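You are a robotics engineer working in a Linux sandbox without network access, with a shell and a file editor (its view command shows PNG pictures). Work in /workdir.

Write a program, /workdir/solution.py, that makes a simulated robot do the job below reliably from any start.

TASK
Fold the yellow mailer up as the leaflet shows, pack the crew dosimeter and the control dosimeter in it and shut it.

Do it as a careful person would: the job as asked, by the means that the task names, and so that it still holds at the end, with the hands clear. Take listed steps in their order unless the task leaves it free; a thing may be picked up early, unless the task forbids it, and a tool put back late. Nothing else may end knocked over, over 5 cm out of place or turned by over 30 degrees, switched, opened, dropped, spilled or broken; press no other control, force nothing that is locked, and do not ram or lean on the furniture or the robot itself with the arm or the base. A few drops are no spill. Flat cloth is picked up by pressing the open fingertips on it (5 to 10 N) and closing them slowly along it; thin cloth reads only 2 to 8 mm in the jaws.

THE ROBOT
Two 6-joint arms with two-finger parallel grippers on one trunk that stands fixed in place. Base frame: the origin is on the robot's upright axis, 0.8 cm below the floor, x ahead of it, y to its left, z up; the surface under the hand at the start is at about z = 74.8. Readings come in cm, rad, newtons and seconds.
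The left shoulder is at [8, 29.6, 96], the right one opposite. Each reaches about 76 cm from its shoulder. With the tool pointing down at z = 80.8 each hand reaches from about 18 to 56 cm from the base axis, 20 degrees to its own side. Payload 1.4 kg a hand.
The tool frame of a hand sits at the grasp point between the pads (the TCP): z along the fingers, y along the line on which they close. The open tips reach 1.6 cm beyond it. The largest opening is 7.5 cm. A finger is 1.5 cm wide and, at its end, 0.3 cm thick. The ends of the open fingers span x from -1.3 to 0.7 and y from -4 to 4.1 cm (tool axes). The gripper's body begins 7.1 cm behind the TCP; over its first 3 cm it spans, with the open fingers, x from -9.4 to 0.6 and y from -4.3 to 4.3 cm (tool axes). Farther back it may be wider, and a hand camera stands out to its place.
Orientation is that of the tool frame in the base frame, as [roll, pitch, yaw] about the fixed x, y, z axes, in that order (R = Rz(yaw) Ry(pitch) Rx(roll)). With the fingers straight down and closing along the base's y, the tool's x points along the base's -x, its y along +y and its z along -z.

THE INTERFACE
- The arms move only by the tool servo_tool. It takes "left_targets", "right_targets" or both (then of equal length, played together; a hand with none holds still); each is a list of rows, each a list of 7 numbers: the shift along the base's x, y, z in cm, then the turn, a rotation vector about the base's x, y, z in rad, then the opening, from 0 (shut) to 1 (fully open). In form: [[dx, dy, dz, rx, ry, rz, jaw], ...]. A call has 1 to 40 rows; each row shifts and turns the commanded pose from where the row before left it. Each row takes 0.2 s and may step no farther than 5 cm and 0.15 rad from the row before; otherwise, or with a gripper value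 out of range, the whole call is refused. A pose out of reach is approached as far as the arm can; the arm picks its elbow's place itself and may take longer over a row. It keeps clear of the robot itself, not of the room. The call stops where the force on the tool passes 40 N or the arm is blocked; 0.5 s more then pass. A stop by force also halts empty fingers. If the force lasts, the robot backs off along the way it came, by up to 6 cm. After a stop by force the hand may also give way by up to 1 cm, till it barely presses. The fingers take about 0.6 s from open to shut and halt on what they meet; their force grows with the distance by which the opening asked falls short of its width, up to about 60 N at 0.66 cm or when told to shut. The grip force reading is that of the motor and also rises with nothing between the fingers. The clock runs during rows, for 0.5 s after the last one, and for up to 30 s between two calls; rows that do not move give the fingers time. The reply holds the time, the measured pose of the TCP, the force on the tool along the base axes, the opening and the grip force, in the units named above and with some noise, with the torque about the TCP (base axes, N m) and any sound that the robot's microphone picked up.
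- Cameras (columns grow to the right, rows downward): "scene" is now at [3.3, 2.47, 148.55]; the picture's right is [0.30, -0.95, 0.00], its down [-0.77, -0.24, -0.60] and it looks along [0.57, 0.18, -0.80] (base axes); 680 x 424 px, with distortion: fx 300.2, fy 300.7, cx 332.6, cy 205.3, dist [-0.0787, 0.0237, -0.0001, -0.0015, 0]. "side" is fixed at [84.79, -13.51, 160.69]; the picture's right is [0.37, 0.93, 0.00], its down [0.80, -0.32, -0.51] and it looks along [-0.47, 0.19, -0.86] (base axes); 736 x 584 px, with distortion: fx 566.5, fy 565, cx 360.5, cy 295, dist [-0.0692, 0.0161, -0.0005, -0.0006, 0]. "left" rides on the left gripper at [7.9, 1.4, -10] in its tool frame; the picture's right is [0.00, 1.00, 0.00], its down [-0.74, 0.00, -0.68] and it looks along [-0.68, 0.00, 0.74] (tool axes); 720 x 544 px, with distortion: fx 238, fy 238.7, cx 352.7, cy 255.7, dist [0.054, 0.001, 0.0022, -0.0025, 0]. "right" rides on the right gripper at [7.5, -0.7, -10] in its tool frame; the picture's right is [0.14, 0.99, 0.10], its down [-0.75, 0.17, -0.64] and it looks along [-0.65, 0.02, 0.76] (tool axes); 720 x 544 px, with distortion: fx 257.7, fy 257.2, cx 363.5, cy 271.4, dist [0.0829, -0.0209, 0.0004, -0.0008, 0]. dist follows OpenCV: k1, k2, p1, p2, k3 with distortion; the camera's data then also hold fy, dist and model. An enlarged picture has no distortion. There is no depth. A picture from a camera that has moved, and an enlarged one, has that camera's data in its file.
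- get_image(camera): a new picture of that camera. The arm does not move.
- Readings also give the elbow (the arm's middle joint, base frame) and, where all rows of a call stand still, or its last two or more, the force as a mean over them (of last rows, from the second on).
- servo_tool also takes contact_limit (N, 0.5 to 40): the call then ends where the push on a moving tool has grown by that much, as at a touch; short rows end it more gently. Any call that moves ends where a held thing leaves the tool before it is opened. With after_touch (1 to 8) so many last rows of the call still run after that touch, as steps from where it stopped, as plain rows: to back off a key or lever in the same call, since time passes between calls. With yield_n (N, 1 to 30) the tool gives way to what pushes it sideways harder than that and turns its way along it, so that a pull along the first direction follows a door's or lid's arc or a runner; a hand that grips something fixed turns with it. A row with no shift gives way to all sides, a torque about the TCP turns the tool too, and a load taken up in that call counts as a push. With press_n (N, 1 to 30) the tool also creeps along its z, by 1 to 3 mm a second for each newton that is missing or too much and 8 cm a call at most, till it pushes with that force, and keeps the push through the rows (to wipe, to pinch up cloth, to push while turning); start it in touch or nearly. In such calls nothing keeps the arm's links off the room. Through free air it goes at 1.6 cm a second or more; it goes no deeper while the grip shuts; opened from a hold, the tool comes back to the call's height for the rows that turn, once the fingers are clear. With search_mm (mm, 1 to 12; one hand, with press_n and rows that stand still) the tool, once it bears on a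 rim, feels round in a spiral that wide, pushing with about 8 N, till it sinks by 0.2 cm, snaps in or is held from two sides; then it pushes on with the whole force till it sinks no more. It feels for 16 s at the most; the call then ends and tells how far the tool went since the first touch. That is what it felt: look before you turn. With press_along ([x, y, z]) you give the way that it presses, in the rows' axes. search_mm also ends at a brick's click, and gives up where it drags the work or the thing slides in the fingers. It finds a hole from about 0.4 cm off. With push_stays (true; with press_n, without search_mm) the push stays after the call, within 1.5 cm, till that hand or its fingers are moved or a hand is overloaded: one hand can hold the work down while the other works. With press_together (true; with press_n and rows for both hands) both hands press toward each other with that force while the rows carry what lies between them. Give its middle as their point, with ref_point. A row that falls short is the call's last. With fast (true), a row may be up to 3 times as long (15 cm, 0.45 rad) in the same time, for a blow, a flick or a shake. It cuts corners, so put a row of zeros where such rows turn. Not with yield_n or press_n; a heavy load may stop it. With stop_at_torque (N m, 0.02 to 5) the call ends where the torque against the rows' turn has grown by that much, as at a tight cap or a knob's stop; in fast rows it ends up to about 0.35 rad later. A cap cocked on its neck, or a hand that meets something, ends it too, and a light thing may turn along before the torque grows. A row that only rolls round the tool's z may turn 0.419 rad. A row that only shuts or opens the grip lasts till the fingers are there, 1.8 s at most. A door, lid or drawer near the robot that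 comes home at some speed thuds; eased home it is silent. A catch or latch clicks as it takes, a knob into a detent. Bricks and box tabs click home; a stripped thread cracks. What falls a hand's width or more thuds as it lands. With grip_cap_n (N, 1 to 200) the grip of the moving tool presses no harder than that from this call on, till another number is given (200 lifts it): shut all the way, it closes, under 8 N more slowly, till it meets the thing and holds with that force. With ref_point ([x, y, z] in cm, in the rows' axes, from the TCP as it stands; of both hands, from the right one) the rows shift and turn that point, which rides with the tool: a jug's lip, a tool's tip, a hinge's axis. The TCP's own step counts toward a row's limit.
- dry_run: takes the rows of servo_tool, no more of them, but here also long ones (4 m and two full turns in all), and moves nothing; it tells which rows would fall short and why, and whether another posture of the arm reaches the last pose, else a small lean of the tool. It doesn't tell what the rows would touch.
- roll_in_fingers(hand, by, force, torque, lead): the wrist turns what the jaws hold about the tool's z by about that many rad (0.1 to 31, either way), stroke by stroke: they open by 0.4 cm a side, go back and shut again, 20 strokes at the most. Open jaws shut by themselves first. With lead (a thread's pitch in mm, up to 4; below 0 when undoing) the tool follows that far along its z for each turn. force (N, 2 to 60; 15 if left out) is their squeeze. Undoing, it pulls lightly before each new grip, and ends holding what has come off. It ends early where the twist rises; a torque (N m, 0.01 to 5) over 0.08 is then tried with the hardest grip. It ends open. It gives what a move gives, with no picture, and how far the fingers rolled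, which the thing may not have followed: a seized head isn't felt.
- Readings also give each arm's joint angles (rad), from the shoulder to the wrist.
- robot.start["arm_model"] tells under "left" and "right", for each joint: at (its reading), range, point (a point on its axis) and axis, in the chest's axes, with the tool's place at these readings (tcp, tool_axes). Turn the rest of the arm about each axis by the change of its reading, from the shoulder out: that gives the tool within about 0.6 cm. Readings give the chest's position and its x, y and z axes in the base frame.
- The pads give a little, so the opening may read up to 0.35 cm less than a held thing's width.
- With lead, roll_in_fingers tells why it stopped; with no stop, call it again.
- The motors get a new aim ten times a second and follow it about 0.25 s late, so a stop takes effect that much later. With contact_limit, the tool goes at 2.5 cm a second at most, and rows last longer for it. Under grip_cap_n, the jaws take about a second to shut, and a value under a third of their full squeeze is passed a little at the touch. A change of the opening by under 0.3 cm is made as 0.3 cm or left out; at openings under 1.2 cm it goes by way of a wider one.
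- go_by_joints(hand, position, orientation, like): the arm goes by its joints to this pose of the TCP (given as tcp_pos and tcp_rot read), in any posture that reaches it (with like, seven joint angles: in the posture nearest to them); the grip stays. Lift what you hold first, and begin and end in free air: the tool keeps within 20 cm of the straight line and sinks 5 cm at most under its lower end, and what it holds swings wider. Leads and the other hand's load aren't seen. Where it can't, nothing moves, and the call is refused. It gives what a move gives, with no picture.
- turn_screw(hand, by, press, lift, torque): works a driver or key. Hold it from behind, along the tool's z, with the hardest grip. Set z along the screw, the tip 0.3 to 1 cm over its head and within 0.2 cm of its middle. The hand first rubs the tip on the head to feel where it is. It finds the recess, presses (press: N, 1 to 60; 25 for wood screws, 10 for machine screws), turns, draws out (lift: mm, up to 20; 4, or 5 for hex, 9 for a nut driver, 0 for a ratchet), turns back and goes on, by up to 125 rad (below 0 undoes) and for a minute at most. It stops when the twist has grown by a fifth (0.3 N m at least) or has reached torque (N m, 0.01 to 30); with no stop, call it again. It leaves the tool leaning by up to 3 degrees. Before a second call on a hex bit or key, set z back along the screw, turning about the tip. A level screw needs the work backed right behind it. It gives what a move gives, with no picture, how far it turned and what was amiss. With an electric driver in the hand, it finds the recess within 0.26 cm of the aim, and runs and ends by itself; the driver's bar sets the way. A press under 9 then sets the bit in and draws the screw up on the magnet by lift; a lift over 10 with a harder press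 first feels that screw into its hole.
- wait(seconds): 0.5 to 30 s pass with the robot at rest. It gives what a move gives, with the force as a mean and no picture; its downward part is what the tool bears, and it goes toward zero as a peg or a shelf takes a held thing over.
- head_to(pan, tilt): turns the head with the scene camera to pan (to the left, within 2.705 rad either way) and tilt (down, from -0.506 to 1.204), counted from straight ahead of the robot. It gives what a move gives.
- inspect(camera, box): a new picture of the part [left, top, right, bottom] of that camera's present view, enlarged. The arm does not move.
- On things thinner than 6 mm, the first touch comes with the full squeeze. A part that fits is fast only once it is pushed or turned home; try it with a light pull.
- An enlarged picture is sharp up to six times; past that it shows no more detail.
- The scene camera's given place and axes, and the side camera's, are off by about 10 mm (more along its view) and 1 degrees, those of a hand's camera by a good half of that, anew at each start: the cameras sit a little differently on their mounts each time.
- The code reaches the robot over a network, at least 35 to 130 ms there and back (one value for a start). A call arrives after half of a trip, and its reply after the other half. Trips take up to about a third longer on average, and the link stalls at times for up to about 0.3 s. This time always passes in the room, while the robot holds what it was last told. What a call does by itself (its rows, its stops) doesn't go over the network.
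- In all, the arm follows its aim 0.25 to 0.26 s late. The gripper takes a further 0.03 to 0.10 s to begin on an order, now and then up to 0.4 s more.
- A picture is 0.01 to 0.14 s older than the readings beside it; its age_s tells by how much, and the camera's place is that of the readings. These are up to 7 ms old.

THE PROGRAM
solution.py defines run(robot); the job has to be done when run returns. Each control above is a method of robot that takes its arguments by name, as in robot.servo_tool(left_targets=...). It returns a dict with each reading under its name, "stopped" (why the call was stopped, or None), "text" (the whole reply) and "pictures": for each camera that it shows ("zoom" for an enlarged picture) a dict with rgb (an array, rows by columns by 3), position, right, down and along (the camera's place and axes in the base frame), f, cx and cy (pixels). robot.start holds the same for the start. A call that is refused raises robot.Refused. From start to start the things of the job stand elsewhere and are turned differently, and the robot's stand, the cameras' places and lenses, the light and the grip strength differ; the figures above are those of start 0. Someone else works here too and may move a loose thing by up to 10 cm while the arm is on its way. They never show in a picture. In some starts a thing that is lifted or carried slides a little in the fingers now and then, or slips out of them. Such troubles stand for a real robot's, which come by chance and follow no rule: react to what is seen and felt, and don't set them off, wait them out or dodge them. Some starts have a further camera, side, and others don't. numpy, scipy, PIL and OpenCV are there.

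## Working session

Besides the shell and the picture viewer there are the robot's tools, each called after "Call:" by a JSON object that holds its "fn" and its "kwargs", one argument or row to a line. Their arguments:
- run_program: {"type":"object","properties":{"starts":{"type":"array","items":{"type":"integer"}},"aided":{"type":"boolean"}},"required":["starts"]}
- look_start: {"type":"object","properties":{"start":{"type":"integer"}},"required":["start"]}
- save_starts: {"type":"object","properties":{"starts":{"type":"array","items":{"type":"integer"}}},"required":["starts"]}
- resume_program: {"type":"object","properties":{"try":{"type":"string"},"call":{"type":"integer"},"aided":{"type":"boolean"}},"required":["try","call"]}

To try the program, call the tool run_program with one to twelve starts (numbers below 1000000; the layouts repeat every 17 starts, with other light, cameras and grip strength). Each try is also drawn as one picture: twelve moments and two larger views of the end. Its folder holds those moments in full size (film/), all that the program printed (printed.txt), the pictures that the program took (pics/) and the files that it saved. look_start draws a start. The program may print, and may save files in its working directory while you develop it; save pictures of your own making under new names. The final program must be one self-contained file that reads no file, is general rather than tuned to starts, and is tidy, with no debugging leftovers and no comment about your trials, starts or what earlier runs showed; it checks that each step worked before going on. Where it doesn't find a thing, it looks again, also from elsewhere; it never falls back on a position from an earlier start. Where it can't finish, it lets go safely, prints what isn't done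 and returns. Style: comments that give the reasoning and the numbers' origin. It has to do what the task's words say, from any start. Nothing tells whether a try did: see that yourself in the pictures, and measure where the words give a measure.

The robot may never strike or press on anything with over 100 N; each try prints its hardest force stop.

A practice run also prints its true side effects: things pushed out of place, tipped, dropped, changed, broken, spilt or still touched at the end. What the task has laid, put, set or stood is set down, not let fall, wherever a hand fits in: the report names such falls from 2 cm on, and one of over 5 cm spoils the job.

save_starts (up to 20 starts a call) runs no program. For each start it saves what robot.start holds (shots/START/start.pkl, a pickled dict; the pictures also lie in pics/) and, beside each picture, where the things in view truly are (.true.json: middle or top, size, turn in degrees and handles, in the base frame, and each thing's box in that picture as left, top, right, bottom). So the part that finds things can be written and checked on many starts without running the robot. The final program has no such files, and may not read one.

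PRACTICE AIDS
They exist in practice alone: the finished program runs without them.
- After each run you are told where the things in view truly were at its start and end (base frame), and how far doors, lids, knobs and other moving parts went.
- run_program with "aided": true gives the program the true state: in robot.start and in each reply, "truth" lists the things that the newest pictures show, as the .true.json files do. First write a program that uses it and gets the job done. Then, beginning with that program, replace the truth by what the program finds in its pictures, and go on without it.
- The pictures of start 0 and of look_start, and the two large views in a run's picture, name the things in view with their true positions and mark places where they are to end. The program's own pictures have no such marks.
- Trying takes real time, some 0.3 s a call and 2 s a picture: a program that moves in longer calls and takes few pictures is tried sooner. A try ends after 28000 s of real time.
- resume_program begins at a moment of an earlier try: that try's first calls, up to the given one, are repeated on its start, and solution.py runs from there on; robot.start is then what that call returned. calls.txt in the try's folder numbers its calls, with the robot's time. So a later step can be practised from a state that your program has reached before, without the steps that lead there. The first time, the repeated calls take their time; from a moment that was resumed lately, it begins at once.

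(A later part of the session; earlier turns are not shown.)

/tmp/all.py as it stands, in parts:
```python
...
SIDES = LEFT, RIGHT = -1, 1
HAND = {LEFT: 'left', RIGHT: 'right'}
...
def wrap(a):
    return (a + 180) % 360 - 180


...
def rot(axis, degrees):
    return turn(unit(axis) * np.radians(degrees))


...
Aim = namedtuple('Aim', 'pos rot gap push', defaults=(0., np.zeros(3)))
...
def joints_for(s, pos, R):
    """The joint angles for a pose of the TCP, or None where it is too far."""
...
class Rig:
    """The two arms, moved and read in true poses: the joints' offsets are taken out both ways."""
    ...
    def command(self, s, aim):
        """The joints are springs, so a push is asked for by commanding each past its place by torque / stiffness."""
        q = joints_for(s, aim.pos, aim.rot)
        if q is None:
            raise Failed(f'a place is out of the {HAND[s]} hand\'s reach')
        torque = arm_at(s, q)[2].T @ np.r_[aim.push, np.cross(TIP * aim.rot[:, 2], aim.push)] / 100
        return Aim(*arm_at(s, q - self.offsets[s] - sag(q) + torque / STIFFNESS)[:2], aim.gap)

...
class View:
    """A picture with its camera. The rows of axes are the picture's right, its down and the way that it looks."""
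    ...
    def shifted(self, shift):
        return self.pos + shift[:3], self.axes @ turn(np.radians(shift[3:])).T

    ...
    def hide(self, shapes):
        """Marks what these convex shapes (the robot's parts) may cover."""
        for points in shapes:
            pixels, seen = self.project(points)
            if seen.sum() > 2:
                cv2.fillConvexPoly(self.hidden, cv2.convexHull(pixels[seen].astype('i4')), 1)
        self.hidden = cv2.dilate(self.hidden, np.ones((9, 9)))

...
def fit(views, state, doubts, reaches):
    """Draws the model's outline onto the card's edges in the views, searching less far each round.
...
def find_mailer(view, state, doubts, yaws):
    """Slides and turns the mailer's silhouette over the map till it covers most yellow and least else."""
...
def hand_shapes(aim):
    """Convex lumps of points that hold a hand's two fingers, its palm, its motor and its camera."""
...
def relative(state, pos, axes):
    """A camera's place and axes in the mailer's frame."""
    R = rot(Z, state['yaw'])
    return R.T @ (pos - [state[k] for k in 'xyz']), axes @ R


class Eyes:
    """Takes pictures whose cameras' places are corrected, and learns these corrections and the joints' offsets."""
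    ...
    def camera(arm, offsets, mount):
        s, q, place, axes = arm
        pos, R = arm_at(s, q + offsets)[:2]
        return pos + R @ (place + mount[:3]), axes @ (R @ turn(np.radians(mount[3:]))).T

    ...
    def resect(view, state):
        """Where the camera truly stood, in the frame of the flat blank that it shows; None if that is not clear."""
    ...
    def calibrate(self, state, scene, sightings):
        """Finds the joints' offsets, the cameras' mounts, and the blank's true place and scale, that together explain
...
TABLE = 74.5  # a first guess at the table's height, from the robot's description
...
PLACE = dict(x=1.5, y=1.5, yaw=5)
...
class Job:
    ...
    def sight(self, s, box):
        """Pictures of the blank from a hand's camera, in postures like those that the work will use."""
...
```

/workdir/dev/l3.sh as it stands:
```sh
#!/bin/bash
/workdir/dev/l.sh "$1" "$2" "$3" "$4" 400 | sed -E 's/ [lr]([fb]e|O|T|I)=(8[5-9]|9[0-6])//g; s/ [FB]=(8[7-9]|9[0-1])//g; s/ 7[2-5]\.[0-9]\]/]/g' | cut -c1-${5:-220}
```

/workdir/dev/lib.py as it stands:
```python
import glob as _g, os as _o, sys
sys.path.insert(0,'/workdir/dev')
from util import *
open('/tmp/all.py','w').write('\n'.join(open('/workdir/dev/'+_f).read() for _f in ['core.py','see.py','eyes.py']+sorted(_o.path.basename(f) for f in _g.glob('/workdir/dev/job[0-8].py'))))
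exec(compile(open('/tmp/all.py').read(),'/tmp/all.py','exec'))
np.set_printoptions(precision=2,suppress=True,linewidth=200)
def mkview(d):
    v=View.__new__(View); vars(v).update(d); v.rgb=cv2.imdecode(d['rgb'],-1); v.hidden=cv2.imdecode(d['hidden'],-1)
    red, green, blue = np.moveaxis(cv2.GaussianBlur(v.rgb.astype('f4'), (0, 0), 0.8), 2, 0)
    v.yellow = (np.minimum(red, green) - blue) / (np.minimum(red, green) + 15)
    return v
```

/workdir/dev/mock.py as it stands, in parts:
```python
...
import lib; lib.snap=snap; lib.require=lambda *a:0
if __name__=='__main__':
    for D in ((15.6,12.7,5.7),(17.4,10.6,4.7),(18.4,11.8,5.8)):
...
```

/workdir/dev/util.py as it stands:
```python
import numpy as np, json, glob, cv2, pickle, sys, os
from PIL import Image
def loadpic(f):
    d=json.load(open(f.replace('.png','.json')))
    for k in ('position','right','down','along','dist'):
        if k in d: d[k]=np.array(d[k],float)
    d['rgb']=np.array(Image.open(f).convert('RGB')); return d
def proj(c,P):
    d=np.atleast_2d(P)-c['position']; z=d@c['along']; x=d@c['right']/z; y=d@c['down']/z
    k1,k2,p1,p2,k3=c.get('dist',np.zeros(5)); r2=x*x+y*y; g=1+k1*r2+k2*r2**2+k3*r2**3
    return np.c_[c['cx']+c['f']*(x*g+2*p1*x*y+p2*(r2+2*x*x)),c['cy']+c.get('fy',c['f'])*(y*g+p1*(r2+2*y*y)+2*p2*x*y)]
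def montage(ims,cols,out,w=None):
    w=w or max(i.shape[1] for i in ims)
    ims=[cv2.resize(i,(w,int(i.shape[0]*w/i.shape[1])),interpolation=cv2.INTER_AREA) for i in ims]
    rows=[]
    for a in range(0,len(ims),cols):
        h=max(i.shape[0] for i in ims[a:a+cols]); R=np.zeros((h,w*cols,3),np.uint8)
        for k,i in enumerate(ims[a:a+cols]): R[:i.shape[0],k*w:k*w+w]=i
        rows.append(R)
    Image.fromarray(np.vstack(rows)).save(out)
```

View /tmp/a.png

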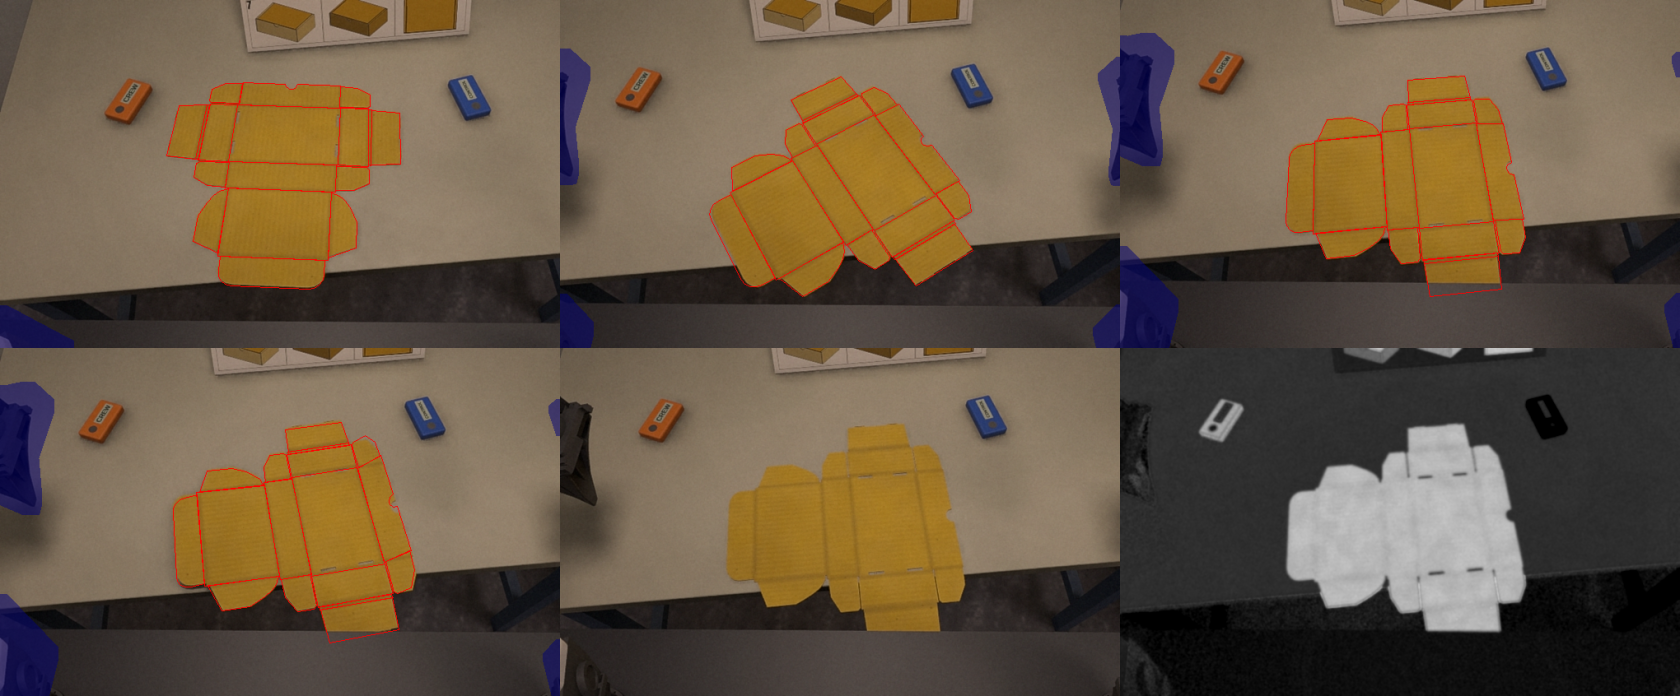

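```bash
cd /workdir/dev; cat > q.py <<'E'
from lib import *
for d in sorted(sum((glob.glob(f'/workdir/runs/{a}*') for a in ('075','077','081')),[])):
    Ls=pickle.load(open(d+'/looks.pkl','rb')); T=Ls[0]['truth']; b=Ls[0]['after']; m=np.array(T['yellow mailer']['centre'])
    def dist(n): return np.mean([np.linalg.norm(np.array(T[k]['centre'])-m) for k in T if k.endswith(n)])
    o,t,f=dist('outer wall'),dist('wall top'),dist('back wall')
    H=2*(t-o-.26); L=2*o-H; W=2*f-H
    Hs=pickle.load(open(d+'/hist.pkl','rb')); mx={}; last={}
    for h in Hs:
        if h['tag'].startswith('raise_side'): break
        for x in h['truth'] or []:
            if 'ear' in x['name']: k=''.join(w[0] for w in x['name'].split()[2:]); mx[k]=max(mx.get(k,0),x['now']); last[k]=x['now']
    print(d[14:],f"{L:.1f} {W:.1f} {H:.1f} err o{b['L']/2+b['H']/2-o:+.2f} i{b['L']/2+1.5*b['H']+.47-dist('inner wall'):+.2f} b{b['W']/2+b['H']/2-f:+.2f} t{1.5*b['W']+1.5*b['H']-.475-dist('tuck flap'):+.2f} z{b['z']-m[2]:+.2f}",*[f'{k}{mx[k]:.0f}/{last[k]:.0f}' for k in sorted(mx)])
E
python3 q.py 2>/dev/null; sed -n '/== fold_wing1/,$p' ../runs/081_start65/log.txt | sed -E 's/ [lr]([fb]e|O|T|I)=(8[3-9]|9[0-6])//g; s/ [FB]=(8[7-9]|9[0-1])//g; s/ 7[2-5]\.[0-9]\]/]/g' | awk '/== shut/{p=1} p||/LOOK fold/' | cut -c1-190 | head -30
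```

```text
075_start38 15.6 12.8 5.6 err o+0.17 i+0.25 b+0.05 t+0.37 z-0.09 lbe149/89 lfe164/93 rbe153/91 rfe168/85
075_start46 17.5 10.7 4.7 err o+0.06 i+0.09 b+0.03 t+0.09 z-0.20 lbe150/89 lfe159/90 rbe137/81 rfe166/92
075_start47 17.6 12.6 5.1 err o-0.13 i-0.12 b-0.02 t+nan z+0.35 lbe148/89 lfe164/93 rbe148/88 rfe160/86
075_start48 18.0 12.2 5.4 err o-0.08 i-0.02 b-0.03 t+0.05 z-0.14 lbe0/0 lfe0/0 rbe0/0 rfe0/0
075_start49 17.4 11.4 5.0 err o+0.02 i+0.09 b-0.00 t+0.15 z+0.03 lbe0/0 lfe0/0 rbe0/0 rfe0/0
075_start50 18.4 12.0 5.7 err o+0.05 i+0.06 b-0.02 t+0.26 z+0.07 lbe139/83 lfe154/87 rbe147/88 rfe170/86
075_start51 18.9 11.9 4.9 err o+0.02 i+0.10 b+0.04 t+0.27 z+0.11 lbe153/91 lfe165/94 rbe156/93 rfe164/84
077_start47 17.6 12.6 5.1 err o-0.14 i-0.13 b-0.02 t+nan z+0.32 lbe154/92 lfe159/90 rbe146/87 rfe166/88
077_start48 18.0 12.2 5.4 err o-0.09 i-0.04 b-0.04 t+0.01 z-0.11 lbe149/89 lfe164/93 rbe155/93 rfe158/80
077_start49 17.4 11.4 5.0 err o+0.02 i+0.11 b+0.01 t+0.17 z+0.01 lbe148/88 lfe162/92 rbe144/86 rfe165/81
077_start50 18.4 12.0 5.7 err o+0.05 i+0.06 b-0.02 t+0.25 z+0.08 lbe147/88 lfe159/90 rbe147/88 rfe160/87
081_start52 15.9 12.1 5.4 err o+0.12 i+0.25 b+0.05 t+0.28 z-0.38 lbe152/91 lfe160/90 rbe146/87 rfe170/84
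081_start53 16.4 13.0 5.2 err o-0.06 i-0.05 b-0.06 t+nan z+0.17 lbe153/91 lfe164/93 rbe149/89 rfe165/79
081_start54 18.2 11.5 4.9 err o-0.14 i-0.13 b+0.01 t+0.16 z-0.13 lbe0/-1 lfe0/0 rbe0/-1 rfe0/0
081_start56 17.0 11.0 5.2 err o-0.12 i-0.15 b-0.04 t-0.11 z+0.13 lbe141/86 lfe162/92 rbe148/88 rfe164/89
081_start57 16.7 12.8 5.1 err o-0.11 i-0.13 b-0.06 t-0.09 z+0.35 lbe151/90 lfe163/92 rbe149/89 rfe168/84
081_start58 18.0 12.1 4.9 err o+0.08 i+0.09 b+0.08 t+0.18 z-0.16 lbe152/90 lfe161/91 rbe148/88 rfe169/82
081_start59 17.2 12.2 5.7 err o+0.21 i+0.34 b+0.24 t+0.77 z+0.03 lbe157/94 lfe163/92 rbe150/89 rfe162/84
081_start65 18.0 12.2 5.4 err o-0.11 i-0.07 b-0.05 t-0.03 z-0.13 lbe146/87 lfe160/91 rbe150/89 rfe162/88
   LOOK fold_wing:16 [287 290] [38.7 0.2] -89/0 lid=12 rW=94   TRUE [38.9 1.4] -87/0 lid=8 rW=93
   LOOK fold_wing:16 [283 305] [38.9 0.2] -88/0 lid=12 lW=95 rW=94   TRUE [39.0 1.5] -86/0 lid=8 tuck=2 lW=92 rW=74
   LOOK fold_tuck:21 [249 284] [38.6 0.1] -89/0 lid=6 tuck=58 lW=95 rW=94   TRUE [38.7 1.4] -87/0 lid=3 lW=92
== shut_lid1
718 withdraw:6 l e[0.0 -0.1 0.2] F[1 -0 0] :: [38.7 1.4] -87/0 lW=92 rW=75
722 view_lid:2 l e[-0.0 0.1 0.1] F[0 -0 1] g7.5 :: [38.7 1.4] -87/0 lid=3 tuck=60 lW=92 rW=75
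   LOOK view_lid:4 [345 386] [38.5 0.1] -89/0 lid=6 tuck=59 lW=95 rW=94   TRUE [38.7 1.4] -87/0 lid=3 tuck=60 lW=92 rW=75
727 lower_lid:14 r e[-0.2 -0.1 0.2] F[1 0 -0] g5.19 :: [38.7 1.4] -87/0 lid=3 tuck=60 lW=92 rW=75
728 lower_lid:16 r e[-0.2 -0.2 -0.3] F[-2 -1 -0] g5.19 :: [38.7 1.4] -87/0 lid=4 tuck=76 lW=92 rW=75
730 lower_lid:16 r e[-0.1 -0.1 -0.3] F[2 1 1] g4.89 :: [38.7 1.4] -87/0 lid=18 tuck=81 lW=92 rW=75
731 lower_lid:16 r e[0.4 -0.0 0.2] F[1 -0 2] g4.62 :: [38.7 1.4] -87/0 lid=23 tuck=92 lW=92 rW=75
732 lower_lid:16 r e[2.0 0.5 1.5] F[2 0 4] g4.62 :: [38.7 1.4] -87/0 lid=26 tuck=107 lW=92 rW=75
736 lower_lid:17 l e[-0.2 0.0 -0.3] F[2 -0 -0] :: [38.7 1.4] -87/0 lid=26 tuck=107 lW=92 rW=74
736 lower_lid:18 l e[0.6 0.2 0.0] F[1 -0 1] :: [38.3 1.5] -86/0 lid=26 tuck=108 lW=92 rW=74
738 steer:4 r e[1.9 0.6 1.3] F[0 -0 2] g3.96 l e[-0.7 0.2 -0.2] F[4 1 3] :: [37.5 1.5] -84/0 lid=27 tuck=132 lW=92 rT=97 rW=74
740 steer:4 r e[2.9 1.1 2.3] F[1 -0 2] g3.45 l e[-1.1 0.2 -0.3] F[1 -0 1] :: [36.8 1.4] -84/0 lid=26 tuck=142 lW=92 rT=97 rW=74
741 steer:4 r e[2.5 1.1 2.3] F[-1 -0 4] g2.7 l e[-1.1 0.2 -0.3] F[1 0 0] :: [35.3 1.0] -89/0 lid=26 tuck=150 lW=92 rT=97 rW=75
742 steer:4 r e[2.9 1.2 3.0] F[1 0 4] g3.03 l e[-1.1 0.2 -0.3] F[1 -1 -0] :: [35.3 1.0] -89/0 lid=27 tuck=148 lW=92 rT=97 rW=74
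744 steer:4 r e[3.3 1.4 3.6] F[1 -0 8] g3.18 l e[-1.1 0.2 -0.3] F[0 -0 -0] :: [35.0 1.0] -88/0 lid=27 tuck=149 lW=92 rT=97 rW=74
745 steer:4 r e[3.5 1.6 4.2] F[1 0 6] g3.45 l e[-1.1 0.2 -0.3] F[1 -0 1] :: [34.9 0.9] -87/0 lid=27 tuck=149 lW=92 rT=97 rW=74
746 lower_lid:23 r e[3.2 1.3 3.0] F[0 -2 7] g5.16 l e[-0.2 -0.0 0.2] F[-2 1 0] :: [35.2 1.0] -82/0 lid=20 tuck=109 lW=92 rT=97 rW=75
747 lower_lid:23 r e[4.2 1.4 3.4] F[-0 -1 11] g5.19 l e[-0.2 -0.1 0.2] F[-0 1 1] :: [35.2 1.0] -82/0 lid=12 tuck=108 lW=92 rT=97 rW=75
748 lower_lid:23 r e[4.6 1.6 4.1] F[-1 -2 14] g5.19 l e[-0.2 -0.1 0.2] F[-0 0 0] :: [35.2 1.0] -82/0 lid=12 tuck=107 lW=92 rT=97 rW=75
749 lower_lid:24 r e[4.9 1.2 4.4] F[-2 -6 20] g5.19 :: [35.4 1.2] -82/12 lid=29 tuck=107 lW=92 rT=97 rW=75
775 lower_lid:26 r e[0.1 0.4 0.0] F[-1 1 -0] g4.89 l e[0.0 -0.2 0.0] F[-3 0 -1] :: [26.7 -25.2 80.4] -167/38 lid=-9 tuck=108 lW=92 rT=97 rW=75
779 view_lid:2 l e[-0.0 0.1 0.2] F[1 -0 -0] g7.5 :: [26.7 -25.2 80.4] -167/38 lid=-9 tuck=108 lW=92 rT=97 rW=75
   LOOK view_lid:4 [0 0] [38.5 0.1] -89/0 lid=90 tuck=90 lW=95 rW=94   TRUE [26.7 -25.2 80.4] -167/38 lid=-9 tuck=108 lW=92 rT=97 rW=75
RETRY the mailer does not look as it should
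784 withdraw:6 l e[0.1 -0.2 0.1] F[-2 -0 -0] :: [26.7 -25.2 80.4] -167/38 lid=-9 tuck=108 lW=92 rT=97 rW=75
788 withdraw:6 r e[-0.3 0.1 0.6] F[-1 -1 3] g5.13 :: [27.5 -24.5] 172/5 lid=-22 tuck=106 lW=90 rW=75
```

```bash
cd /workdir/dev; sed -n '/== fold_wing-1/,/== fold_tuck/p' ../runs/081_start65/log.txt | sed -E 's/ [lr]([fb]e|O|T|I)=(8[3-9]|9[0-6])//g; s/ [FB]=(8[7-9]|9[0-1])//g; s/ 7[2-5]\.[0-9]\]/]/g' | cut -c1-150 | head -8; for r in 081_start5[26789] 077_start4[79] 077_start50; do for d in ../runs/$r; do sed -n '/== fold_wing-1/,/== fold_tuck/p' $d/log.txt | grep -oE "rW=[0-9]+" | uniq | head -6 | tr '\n' ' '; echo -n "| "; done; done; ls ../runs/081_start65/pics | grep png | tail -32 | tr '\n' ' '
```

```text
== fold_wing-1
637 withdraw:6 l e[0.1 -0.2 -0.1] F[1 2 0] :: [38.9 1.4] -87/0 rW=93
   LOOK take_lid:3 [355 356] [38.7 0.2] -89/0 lid=6 rW=94   TRUE [38.9 1.4] -87/0 rW=93
642 take_lid:14 r e[0.0 -0.1 0.2] F[-1 -0 0] g5.04 :: [38.9 1.4] -87/0 lid=2 tuck=3 rW=93
644 pinch:1 r e[0.3 -0.2 -0.2] F[2 -0 1] g0.12 :: [39.1 1.4] -86/0 lid=8 tuck=2 rW=74
   LOOK take_lid:17 [298 317] [38.9 0.1] -88/0 lid=12 rW=94   TRUE [39.1 1.4] -86/0 lid=8 tuck=2 rW=74
649 fold_wing:11 l e[-0.2 0.1 -0.2] F[1 0 -1] :: [39.1 1.4] -86/0 lid=8 tuck=2 rW=74
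650 steer:4 l e[0.1 -0.1 0.0] F[2 -1 0] :: [39.1 1.4] -86/0 lid=8 tuck=2 lW=3 rW=74
rW=92 rW=95 rW=92 rW=95 rW=92 rW=95 | rW=97 rW=98 rW=97 rW=92 rW=98 rW=92 | rW=91 rW=92 rW=91 rW=92 rW=91 rW=92 | rW=90 rW=91 rW=90 rW=91 rW=90 rW=91 | rW=94 rW=96 rW=94 rW=96 rW=94 rW=96 | rW=91 rW=92 rW=91 rW=92 rW=91 rW=92 | rW=94 rW=97 rW=94 rW=97 rW=94 rW=97 | rW=100 rW=101 rW=100 rW=101 rW=100 rW=101 | 349_zoom.png 364_zoom.png 365_zoom.png 369_zoom.png 372_zoom.png 387_zoom.png 388_zoom.png 392_zoom.png 396_zoom.png 403_zoom.png 404_zoom.png 409_zoom.png 410_left.png 433_zoom.png 434_left.png 435_scene.png 436_zoom.png 437_left.png 438_zoom.png 444_zoom.png 445_left.png 446_scene.png 447_zoom.png 448_left.png 449_zoom.png 455_zoom.png 456_left.png 457_scene.png 458_zoom.png 459_left.png 460_zoom.png 465_zoom.png 
```

```bash
cd /workdir/dev; cat > cal.py <<'E'
from lib import *
import time
def load(d):
    f=d+'/sight.pkl'
    if os.path.exists(f): return pickle.load(open(f,'rb'))
    Hs=[h for h in pickle.load(open(d+'/hist.pkl','rb')) if h['tag'].startswith('sight:6')]
    doubts=dict(PLACE, L=1.5, W=1, H=0.5)
    whole=View(loadpic(sorted(glob.glob(d+'/pics/*_scene.png'))[1])); whole.doubt=(.01,.01)
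    box=find_mailer(whole,dict(L=17.2,W=11.9,H=5.2,z=TABLE),doubts,range(-180,180,6))
    zoom=View(loadpic(sorted(glob.glob(d+'/pics/*_zoom.png'))[0])); box,(shift,)=fit([zoom],box,doubts,(10,6,3,2))
    rig=Rig.__new__(Rig); rig.offsets={s:np.zeros(6) for s in SIDES}; S=[]
    for k,s in enumerate(SIDES):
        for f_,h in zip(sorted(glob.glob(f'{d}/pics/*_{HAND[s]}.png'))[1:10],Hs[9*k:]):
            v=View(loadpic(f_)); p=Aim(*h['pose'][s][1:]); read=rig.command(s,p); q=joints_for(s,*p[:2])
            v.arm=s,q,read.rot.T@(v.pos-read.pos),v.axes@read.rot
            v.pos,v.axes=Eyes.camera(v.arm,np.zeros(6),np.zeros(6)); v.doubt=(2,3); v.hide(hand_shapes(p)[:3])
            r=Eyes.resect(v,box)
            if r: S.append((v,r))
    out=box,zoom,shift,S; pickle.dump(out,open(f,'wb')); return out
def report(d,box,eyes):
    Ls=pickle.load(open(d+'/looks.pkl','rb')); T=Ls[0]['truth']; m=np.array(T['yellow mailer']['centre']); b=box
    def dist(n): return np.mean([np.linalg.norm(np.array(T[k]['centre'])-m) for k in T if k.endswith(n)])
    return f"i{b['L']/2+1.5*b['H']+.47-dist('inner wall'):+.2f} b{b['W']/2+b['H']/2-dist('back wall'):+.2f} l{1.0*b['W']+b['H']-.1-dist('lid'):+.2f} xyz{np.round([b[k] for k in 'xyz']-m,1)} {wrap(b['yaw']-T['yellow mailer']['yaw']):+.0f}"
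def mk():
    rig=Rig.__new__(Rig); rig.offsets={s:np.zeros(6) for s in SIDES}; rig.robot=None; return Eyes(rig)
if __name__=='__main__':
  for d in sorted(sum((glob.glob(f'/workdir/runs/{a}*') for a in sys.argv[1:]),[])):
    box,zoom,shift,S=load(d); e=mk()
    a=report(d,e.calibrate(box,(zoom,relative(box,*zoom.shifted(shift))),S),e)
    t=time.process_time(); R=rot(Z,box['yaw']); o=np.array([box[k] for k in 'xyz']); z0=zoom.pos,zoom.axes
    zoom.pos,zoom.axes=zoom.shifted(shift)
    for v,(p,ax) in S: v.pos,v.axes=o+R@p,ax@R.T
    V=[zoom]+[v for v,_ in S]; b2,sh=fit(V,box,dict(L=.3,W=.3,H=.2),(3,2))
    rs=[relative(b2,*v.shifted(x)) for v,x in zip(V,sh)]; zoom.pos,zoom.axes=z0; t=time.process_time()-t
    e=mk(); print(d[14:],len(S),a,' || ',report(d,e.calibrate(b2,(zoom,rs[0]),list(zip(V[1:],rs[1:]))),e),round(t,1),flush=True)
E
(python3 cal.py 077 081_start5[23] 2>/dev/null > /tmp/c1 & python3 cal.py 081_start5[4-9] 081_start65 2>/dev/null >/tmp/c2; wait; cat /tmp/c1 /tmp/c2)
```

```text
077_start47 18 i-0.13 b-0.02 l-0.06 xyz[0.3 1.9 0.3] +3  ||  i-0.10 b-0.02 l-0.06 xyz[0.3 1.9 0.3] +3 1.5
077_start48 18 i-0.04 b-0.04 l-0.02 xyz[-0.5 -1.2 -0.1] -2  ||  i-0.01 b-0.06 l-0.05 xyz[-0.5 -1.3 -0.1] -2 1.6
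077_start49 18 i+0.11 b+0.01 l+0.05 xyz[-0.3  0.4  0. ] +0  ||  i+0.11 b+0.00 l+0.04 xyz[-0.3  0.4  0. ] +0 1.5
077_start50 18 i+0.05 b-0.02 l+0.11 xyz[-0.1  0.4  0.1] +1  ||  i+0.06 b-0.03 l+0.09 xyz[-0.1  0.4  0.1] +1 1.7
081_start52 18 i+0.24 b+0.04 l+0.16 xyz[-0.   0.2 -0.4] +1  ||  i+0.26 b+0.04 l+0.15 xyz[-0.   0.2 -0.4] +1 1.6
081_start53 18 i-0.05 b-0.06 l-0.03 xyz[-1.2  0.3  0.2] +0  ||  i-0.03 b-0.07 l-0.03 xyz[-1.2  0.3  0.3] +0 1.4
081_start54 18 i-0.13 b+0.01 l+0.12 xyz[-0.2 -0.3 -0.1] -0  ||  i-0.05 b-0.04 l+0.03 xyz[-0.4 -0.2 -0. ] -0 1.4
081_start56 18 i-0.15 b-0.04 l-0.09 xyz[-0.9 -0.6  0.1] -1  ||  i-0.15 b-0.05 l-0.10 xyz[-0.9 -0.6  0.2] -1 1.5
081_start57 18 i-0.13 b-0.06 l-0.14 xyz[-0.9  0.5  0.3] +2  ||  i-0.12 b-0.06 l-0.15 xyz[-0.9  0.5  0.4] +2 1.6
081_start58 18 i+0.09 b+0.08 l+0.12 xyz[ 0.1  0.9 -0.2] +2  ||  i+0.09 b+0.08 l+0.14 xyz[ 0.1  0.9 -0.1] +2 1.6
081_start59 18 i+0.34 b+0.24 l+0.49 xyz[-0.3  0.9  0. ] +1  ||  i+0.34 b+0.22 l+0.45 xyz[-0.3  0.9  0. ] +1 1.4
081_start65 18 i-0.07 b-0.06 l-0.05 xyz[-0.5 -1.2 -0.1] -2  ||  i-0.05 b-0.06 l-0.06 xyz[-0.5 -1.3 -0.1] -2 1.4
```

```bash
cd /workdir/dev && wc -l core.py see.py eyes.py job*.py harness.py && cat core.py
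```

```text
  226 core.py
  295 see.py
  118 eyes.py
  475 job0.py
  159 job1.py
  223 job2.py
   36 job3.py
   98 harness.py
 1630 total
"""Folds the yellow mailer, packs both dosimeters in it and shuts it.

Lengths are in cm, forces in N and angles in degrees, except the joints' (rad).
A hand, and the mailer's end that it works on, is named by a sign s: +1 right, -1 left.
"""
import re
from collections import namedtuple
from contextlib import suppress
from itertools import product

import cv2
import numpy as np
from scipy.optimize import least_squares
from scipy.spatial.transform import Rotation

X, Y, Z = np.eye(3)
SIDES = LEFT, RIGHT = -1, 1
HAND = {LEFT: 'left', RIGHT: 'right'}


class Failed(Exception):
    """A step did not work."""


def require(condition, otherwise):
    if not condition:
        raise Failed(otherwise)


def unit(v):
    return np.asarray(v, float) / np.linalg.norm(v)


def sind(a):
    return np.sin(np.radians(a))


def cosd(a):
    return np.cos(np.radians(a))


def wrap(a):
    return (a + 180) % 360 - 180


def turn(rotvec):
    return cv2.Rodrigues(np.asarray(rotvec, float))[0]


def rotvec(R):
    return Rotation.from_matrix(R).as_rotvec()


def rot(axis, degrees):
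    return turn(unit(axis) * np.radians(degrees))


# ---------------------------------------------------------------- the arms

# Links and joint ranges are those of robot.start['arm_model'].
UPPER, FORE, KINK, WRIST, ASIDE, TOOL = 26.4, 25.22, 0.240, 7.39, 4.4, 16.63
RANGE = np.array([[-2.583, 3.019], [-1.536, 2.059], [0.035, 3.054],
                  [-1.536, 1.536], [0.035, 3.107], [-2.059, 2.059]])
STIFFNESS = np.array([80, 80, 80, 10, 10, 10.])  # N m for each rad that a joint lags its command
TIP = 1.6  # from the TCP to the fingertips
FULL_GRIP = 200  # the grip cap that means none

# Where the TCP is to be, how wide the jaws are, and with what force the fingertips push there.
Aim = namedtuple('Aim', 'pos rot gap push', defaults=(0., np.zeros(3)))


def moved(aim, shift):
    return aim._replace(pos=aim.pos + shift)


def between(a, b, share):
    return Aim(a.pos + share * (b.pos - a.pos), turn(share * rotvec(b.rot @ a.rot.T)) @ a.rot, a.gap + share * (b.gap - a.gap))


def shoulder(s):
    return np.array([6., -30. * s, 96.])


def joints_for(s, pos, R):
    """The joint angles for a pose of the TCP, or None where it is too far."""
    x, _, z = R.T
    wrist = pos - ASIDE * x - TOOL * z - shoulder(s)
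    out = unit(wrist * [1, 1, 0])
    across = np.cross(Z, out)
    link = unit(z - across * (z @ across))
    r, h = (wrist - WRIST * link) @ out - 2, (wrist - WRIST * link)[2]
    span = np.hypot(r, h)
    if not 3 < span < UPPER + FORE:
        return None
    upper = np.arctan2(h, r) + np.arccos((UPPER ** 2 + span ** 2 - FORE ** 2) / (2 * UPPER * span))
    fore = np.arctan2(h - UPPER * np.sin(upper), r - UPPER * np.cos(upper))
    bend = (fore - np.arctan2(link[2], link @ out) - KINK + np.pi) % (2 * np.pi) - np.pi
    x0 = np.cross(across, link)
    return np.array([s * np.arctan2(out[1], out[0]), np.pi / 2 - upper, upper - fore + KINK, bend,
                     np.pi / 2 - s * np.arcsin(z @ across), s * np.arctan2(np.cross(x0, x) @ z, x0 @ x)])


def arm_at(s, q):
    """The TCP's pose, the Jacobian and the joints' places for these joint angles."""
    out = np.array([np.cos(q[0]), s * np.sin(q[0]), 0])
    across = np.cross(Z, out)
    slopes = np.pi / 2 - np.cumsum([q[1], q[2] - KINK, q[3] + KINK])
    upper, fore, link = (np.cos(a) * out + np.sin(a) * Z for a in slopes)
    places = np.cumsum([shoulder(s), 2 * out, UPPER * upper, FORE * fore, WRIST * link, 0 * Z], axis=0)
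    x0 = np.cross(across, link)
    z = np.sin(q[4]) * link + s * np.cos(q[4]) * across
    x = np.cos(q[5]) * x0 + s * np.sin(q[5]) * np.cross(z, x0)
    pos = places[-1] + ASIDE * x + TOOL * z
    axes = np.array([s * Z, across, across, across, s * x0, s * z])
    return pos, np.c_[x, np.cross(z, x), z], np.r_[np.cross(axes, pos - places).T, axes.T], places


def leeway(s, aim):
    """How far (rad) the joint nearest to its end is from it; below 0 out of reach."""
    q = joints_for(s, aim.pos, aim.rot)
    return -1 if q is None else min(np.minimum(q - RANGE[:, 0], RANGE[:, 1] - q).min(), q[2] - KINK)


def reachable(s, aims):
    """The first of these aims that leaves room for the joints' offsets (up to 0.07 rad) and for a push, or else the best."""
    return max(aims, key=lambda aim: min(leeway(s, aim), 0.14))


def sag(q):
    """Elbow and wrist bend past their motors, by up to 0.9 and 0.7 degrees, as the weight beyond reaches out."""
    return np.radians([0, 0, 0.9 * np.sin(q[1] + q[2] - KINK), 0.7 * np.sin(q[1] + q[2] + q[3]), 0, 0])


class Rig:
    """The two arms, moved and read in true poses: the joints' offsets are taken out both ways."""

    def __init__(self, robot):
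        self.robot, self.reply = robot, robot.start
        self.clicks = 0
        self.offsets = {s: np.zeros(6) for s in SIDES}
        self.sent = {s: self.reading(s) for s in SIDES}
        self.aim = {s: self.pose(s) for s in SIDES}

    def reading(self, s):
        R = Rotation.from_euler('xyz', self.reply[HAND[s] + '_tcp_rot']).as_matrix()
        gap = float(np.clip(self.reply[HAND[s] + '_finger_gap'], 0, 7.5))
        return Aim(np.array(self.reply[HAND[s] + '_tcp_pos'], float), R, gap)

    def joints(self, s):
        q = joints_for(s, *self.reading(s)[:2])
        if q is None:
            raise Failed(f'the {HAND[s]} arm is at the end of its reach')
        return q + self.offsets[s] + sag(q)

    def pose(self, s):
        return Aim(*arm_at(s, self.joints(s))[:2], self.reading(s).gap)

    def tip(self, s):
        pose = self.pose(s)
        return pose.pos + TIP * pose.rot[:, 2]

    def lag(self, s):
        return self.aim[s].pos - self.pose(s).pos

    def force(self, s):
        return np.array(self.reply[HAND[s] + '_contact_force'], float)

    def command(self, s, aim):
        """The joints are springs, so a push is asked for by commanding each past its place by torque / stiffness."""
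        q = joints_for(s, aim.pos, aim.rot)
        if q is None:
            raise Failed(f'a place is out of the {HAND[s]} hand\'s reach')
        torque = arm_at(s, q)[2].T @ np.r_[aim.push, np.cross(TIP * aim.rot[:, 2], aim.push)] / 100
        return Aim(*arm_at(s, q - self.offsets[s] - sag(q) + torque / STIFFNESS)[:2], aim.gap)

    def move(self, paths, speed=12, hold=0., **options):
        """Takes each hand through its aims, the hands in step, at speed cm/s; then stays for hold seconds."""
        paths = {s: [path] if isinstance(path, Aim) else path for s, path in paths.items()}
        stages = [{s: path[min(i, len(path) - 1)] for s, path in paths.items()} for i in range(max(map(len, paths.values())))]
        track, stage_of = [{s: self.sent[s] for s in paths}], []
        for i, stage in enumerate(stages):
            legs = {s: (track[-1][s], self.command(s, aim)) for s, aim in stage.items()}
            n = 1 + int(max(max(np.linalg.norm(b.pos - a.pos) / (0.2 * speed), np.linalg.norm(rotvec(b.rot @ a.rot.T)) / 0.13,
                                abs(b.gap - a.gap) / 2.3) for a, b in legs.values()))
            shares = [*np.arange(1, n + 1) / n] + [1] * round(hold / 0.2) * (stage is stages[-1])
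            track += [{s: between(a, b, t) for s, (a, b) in legs.items()} for t in shares]
            stage_of += [i] * len(shares)
        for first in range(0, len(stage_of), 40):
            part = track[first:first + 41]
            rows = {HAND[s] + '_targets': [[*(b[s].pos - a[s].pos), *rotvec(b[s].rot @ a[s].rot.T), np.clip(b[s].gap / 7.5, 0, 1)]
                                           for a, b in zip(part, part[1:])] for s in paths}
            self.reply = self.robot.servo_tool(**{k: np.array(v).tolist() for k, v in rows.items()}, **options)
            self.sent.update(part[-1])
            self.clicks += self.reply['text'].count('click')
            stopped = self.reply['stopped']
            if stopped or 'out of reach' in self.reply['text']:
                row = min(first + int((re.findall(r'row (\d+)', self.reply['text']) or [1])[0]), len(stage_of))
                if stopped:  # further rows count from where the hands really are
                    self.sent.update({s: self.reading(s)._replace(gap=self.sent[s].gap) for s in SIDES})
                else:  # they count from somewhere along the row that fell short
                    self.sent.update({s: between(track[row - 1][s], track[row][s], 0.5) for s in paths})
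                if stopped and 'left the tool' in stopped:  # card that gives way counts as lost, too: the caller judges
                    rest = [{**self.aim, **stage} for stage in stages[stage_of[row - 1]:]]
                    return self.move({s: [stage[s] for stage in rest] for s in SIDES}, speed, hold, **options)
                self.aim.update({s: self.pose(s)._replace(gap=self.sent[s].gap) for s in SIDES})
                raise Failed(f'a move fell short ({stopped or "out of reach"})')
        self.aim.update(stages[-1])

    def steer(self, s, path, speed, others=()):
        """Takes a hand that the card resists from aim to aim, making up for most of its lag; gives the last trim."""
        trim = 0 * Z
        for aim in path:
            self.move({s: moved(aim, trim), **dict(others)}, speed)
            trim = np.clip(0.3 * trim + 0.7 * self.lag(s), -1.5, 1.5)
        return trim

    def settle(self, s):
        """Rows are relative, so a move that fell short leaves an error behind. Naming the pose outright ends it."""
        pos, R = self.sent[s][:2]
        with suppress(self.robot.Refused):
            self.reply = self.robot.go_by_joints(hand=HAND[s], position=pos.tolist(),
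                                                 orientation=Rotation.from_matrix(R).as_euler('xyz').tolist())

    def wait(self, seconds):
        self.reply = self.robot.wait(seconds=seconds)
```

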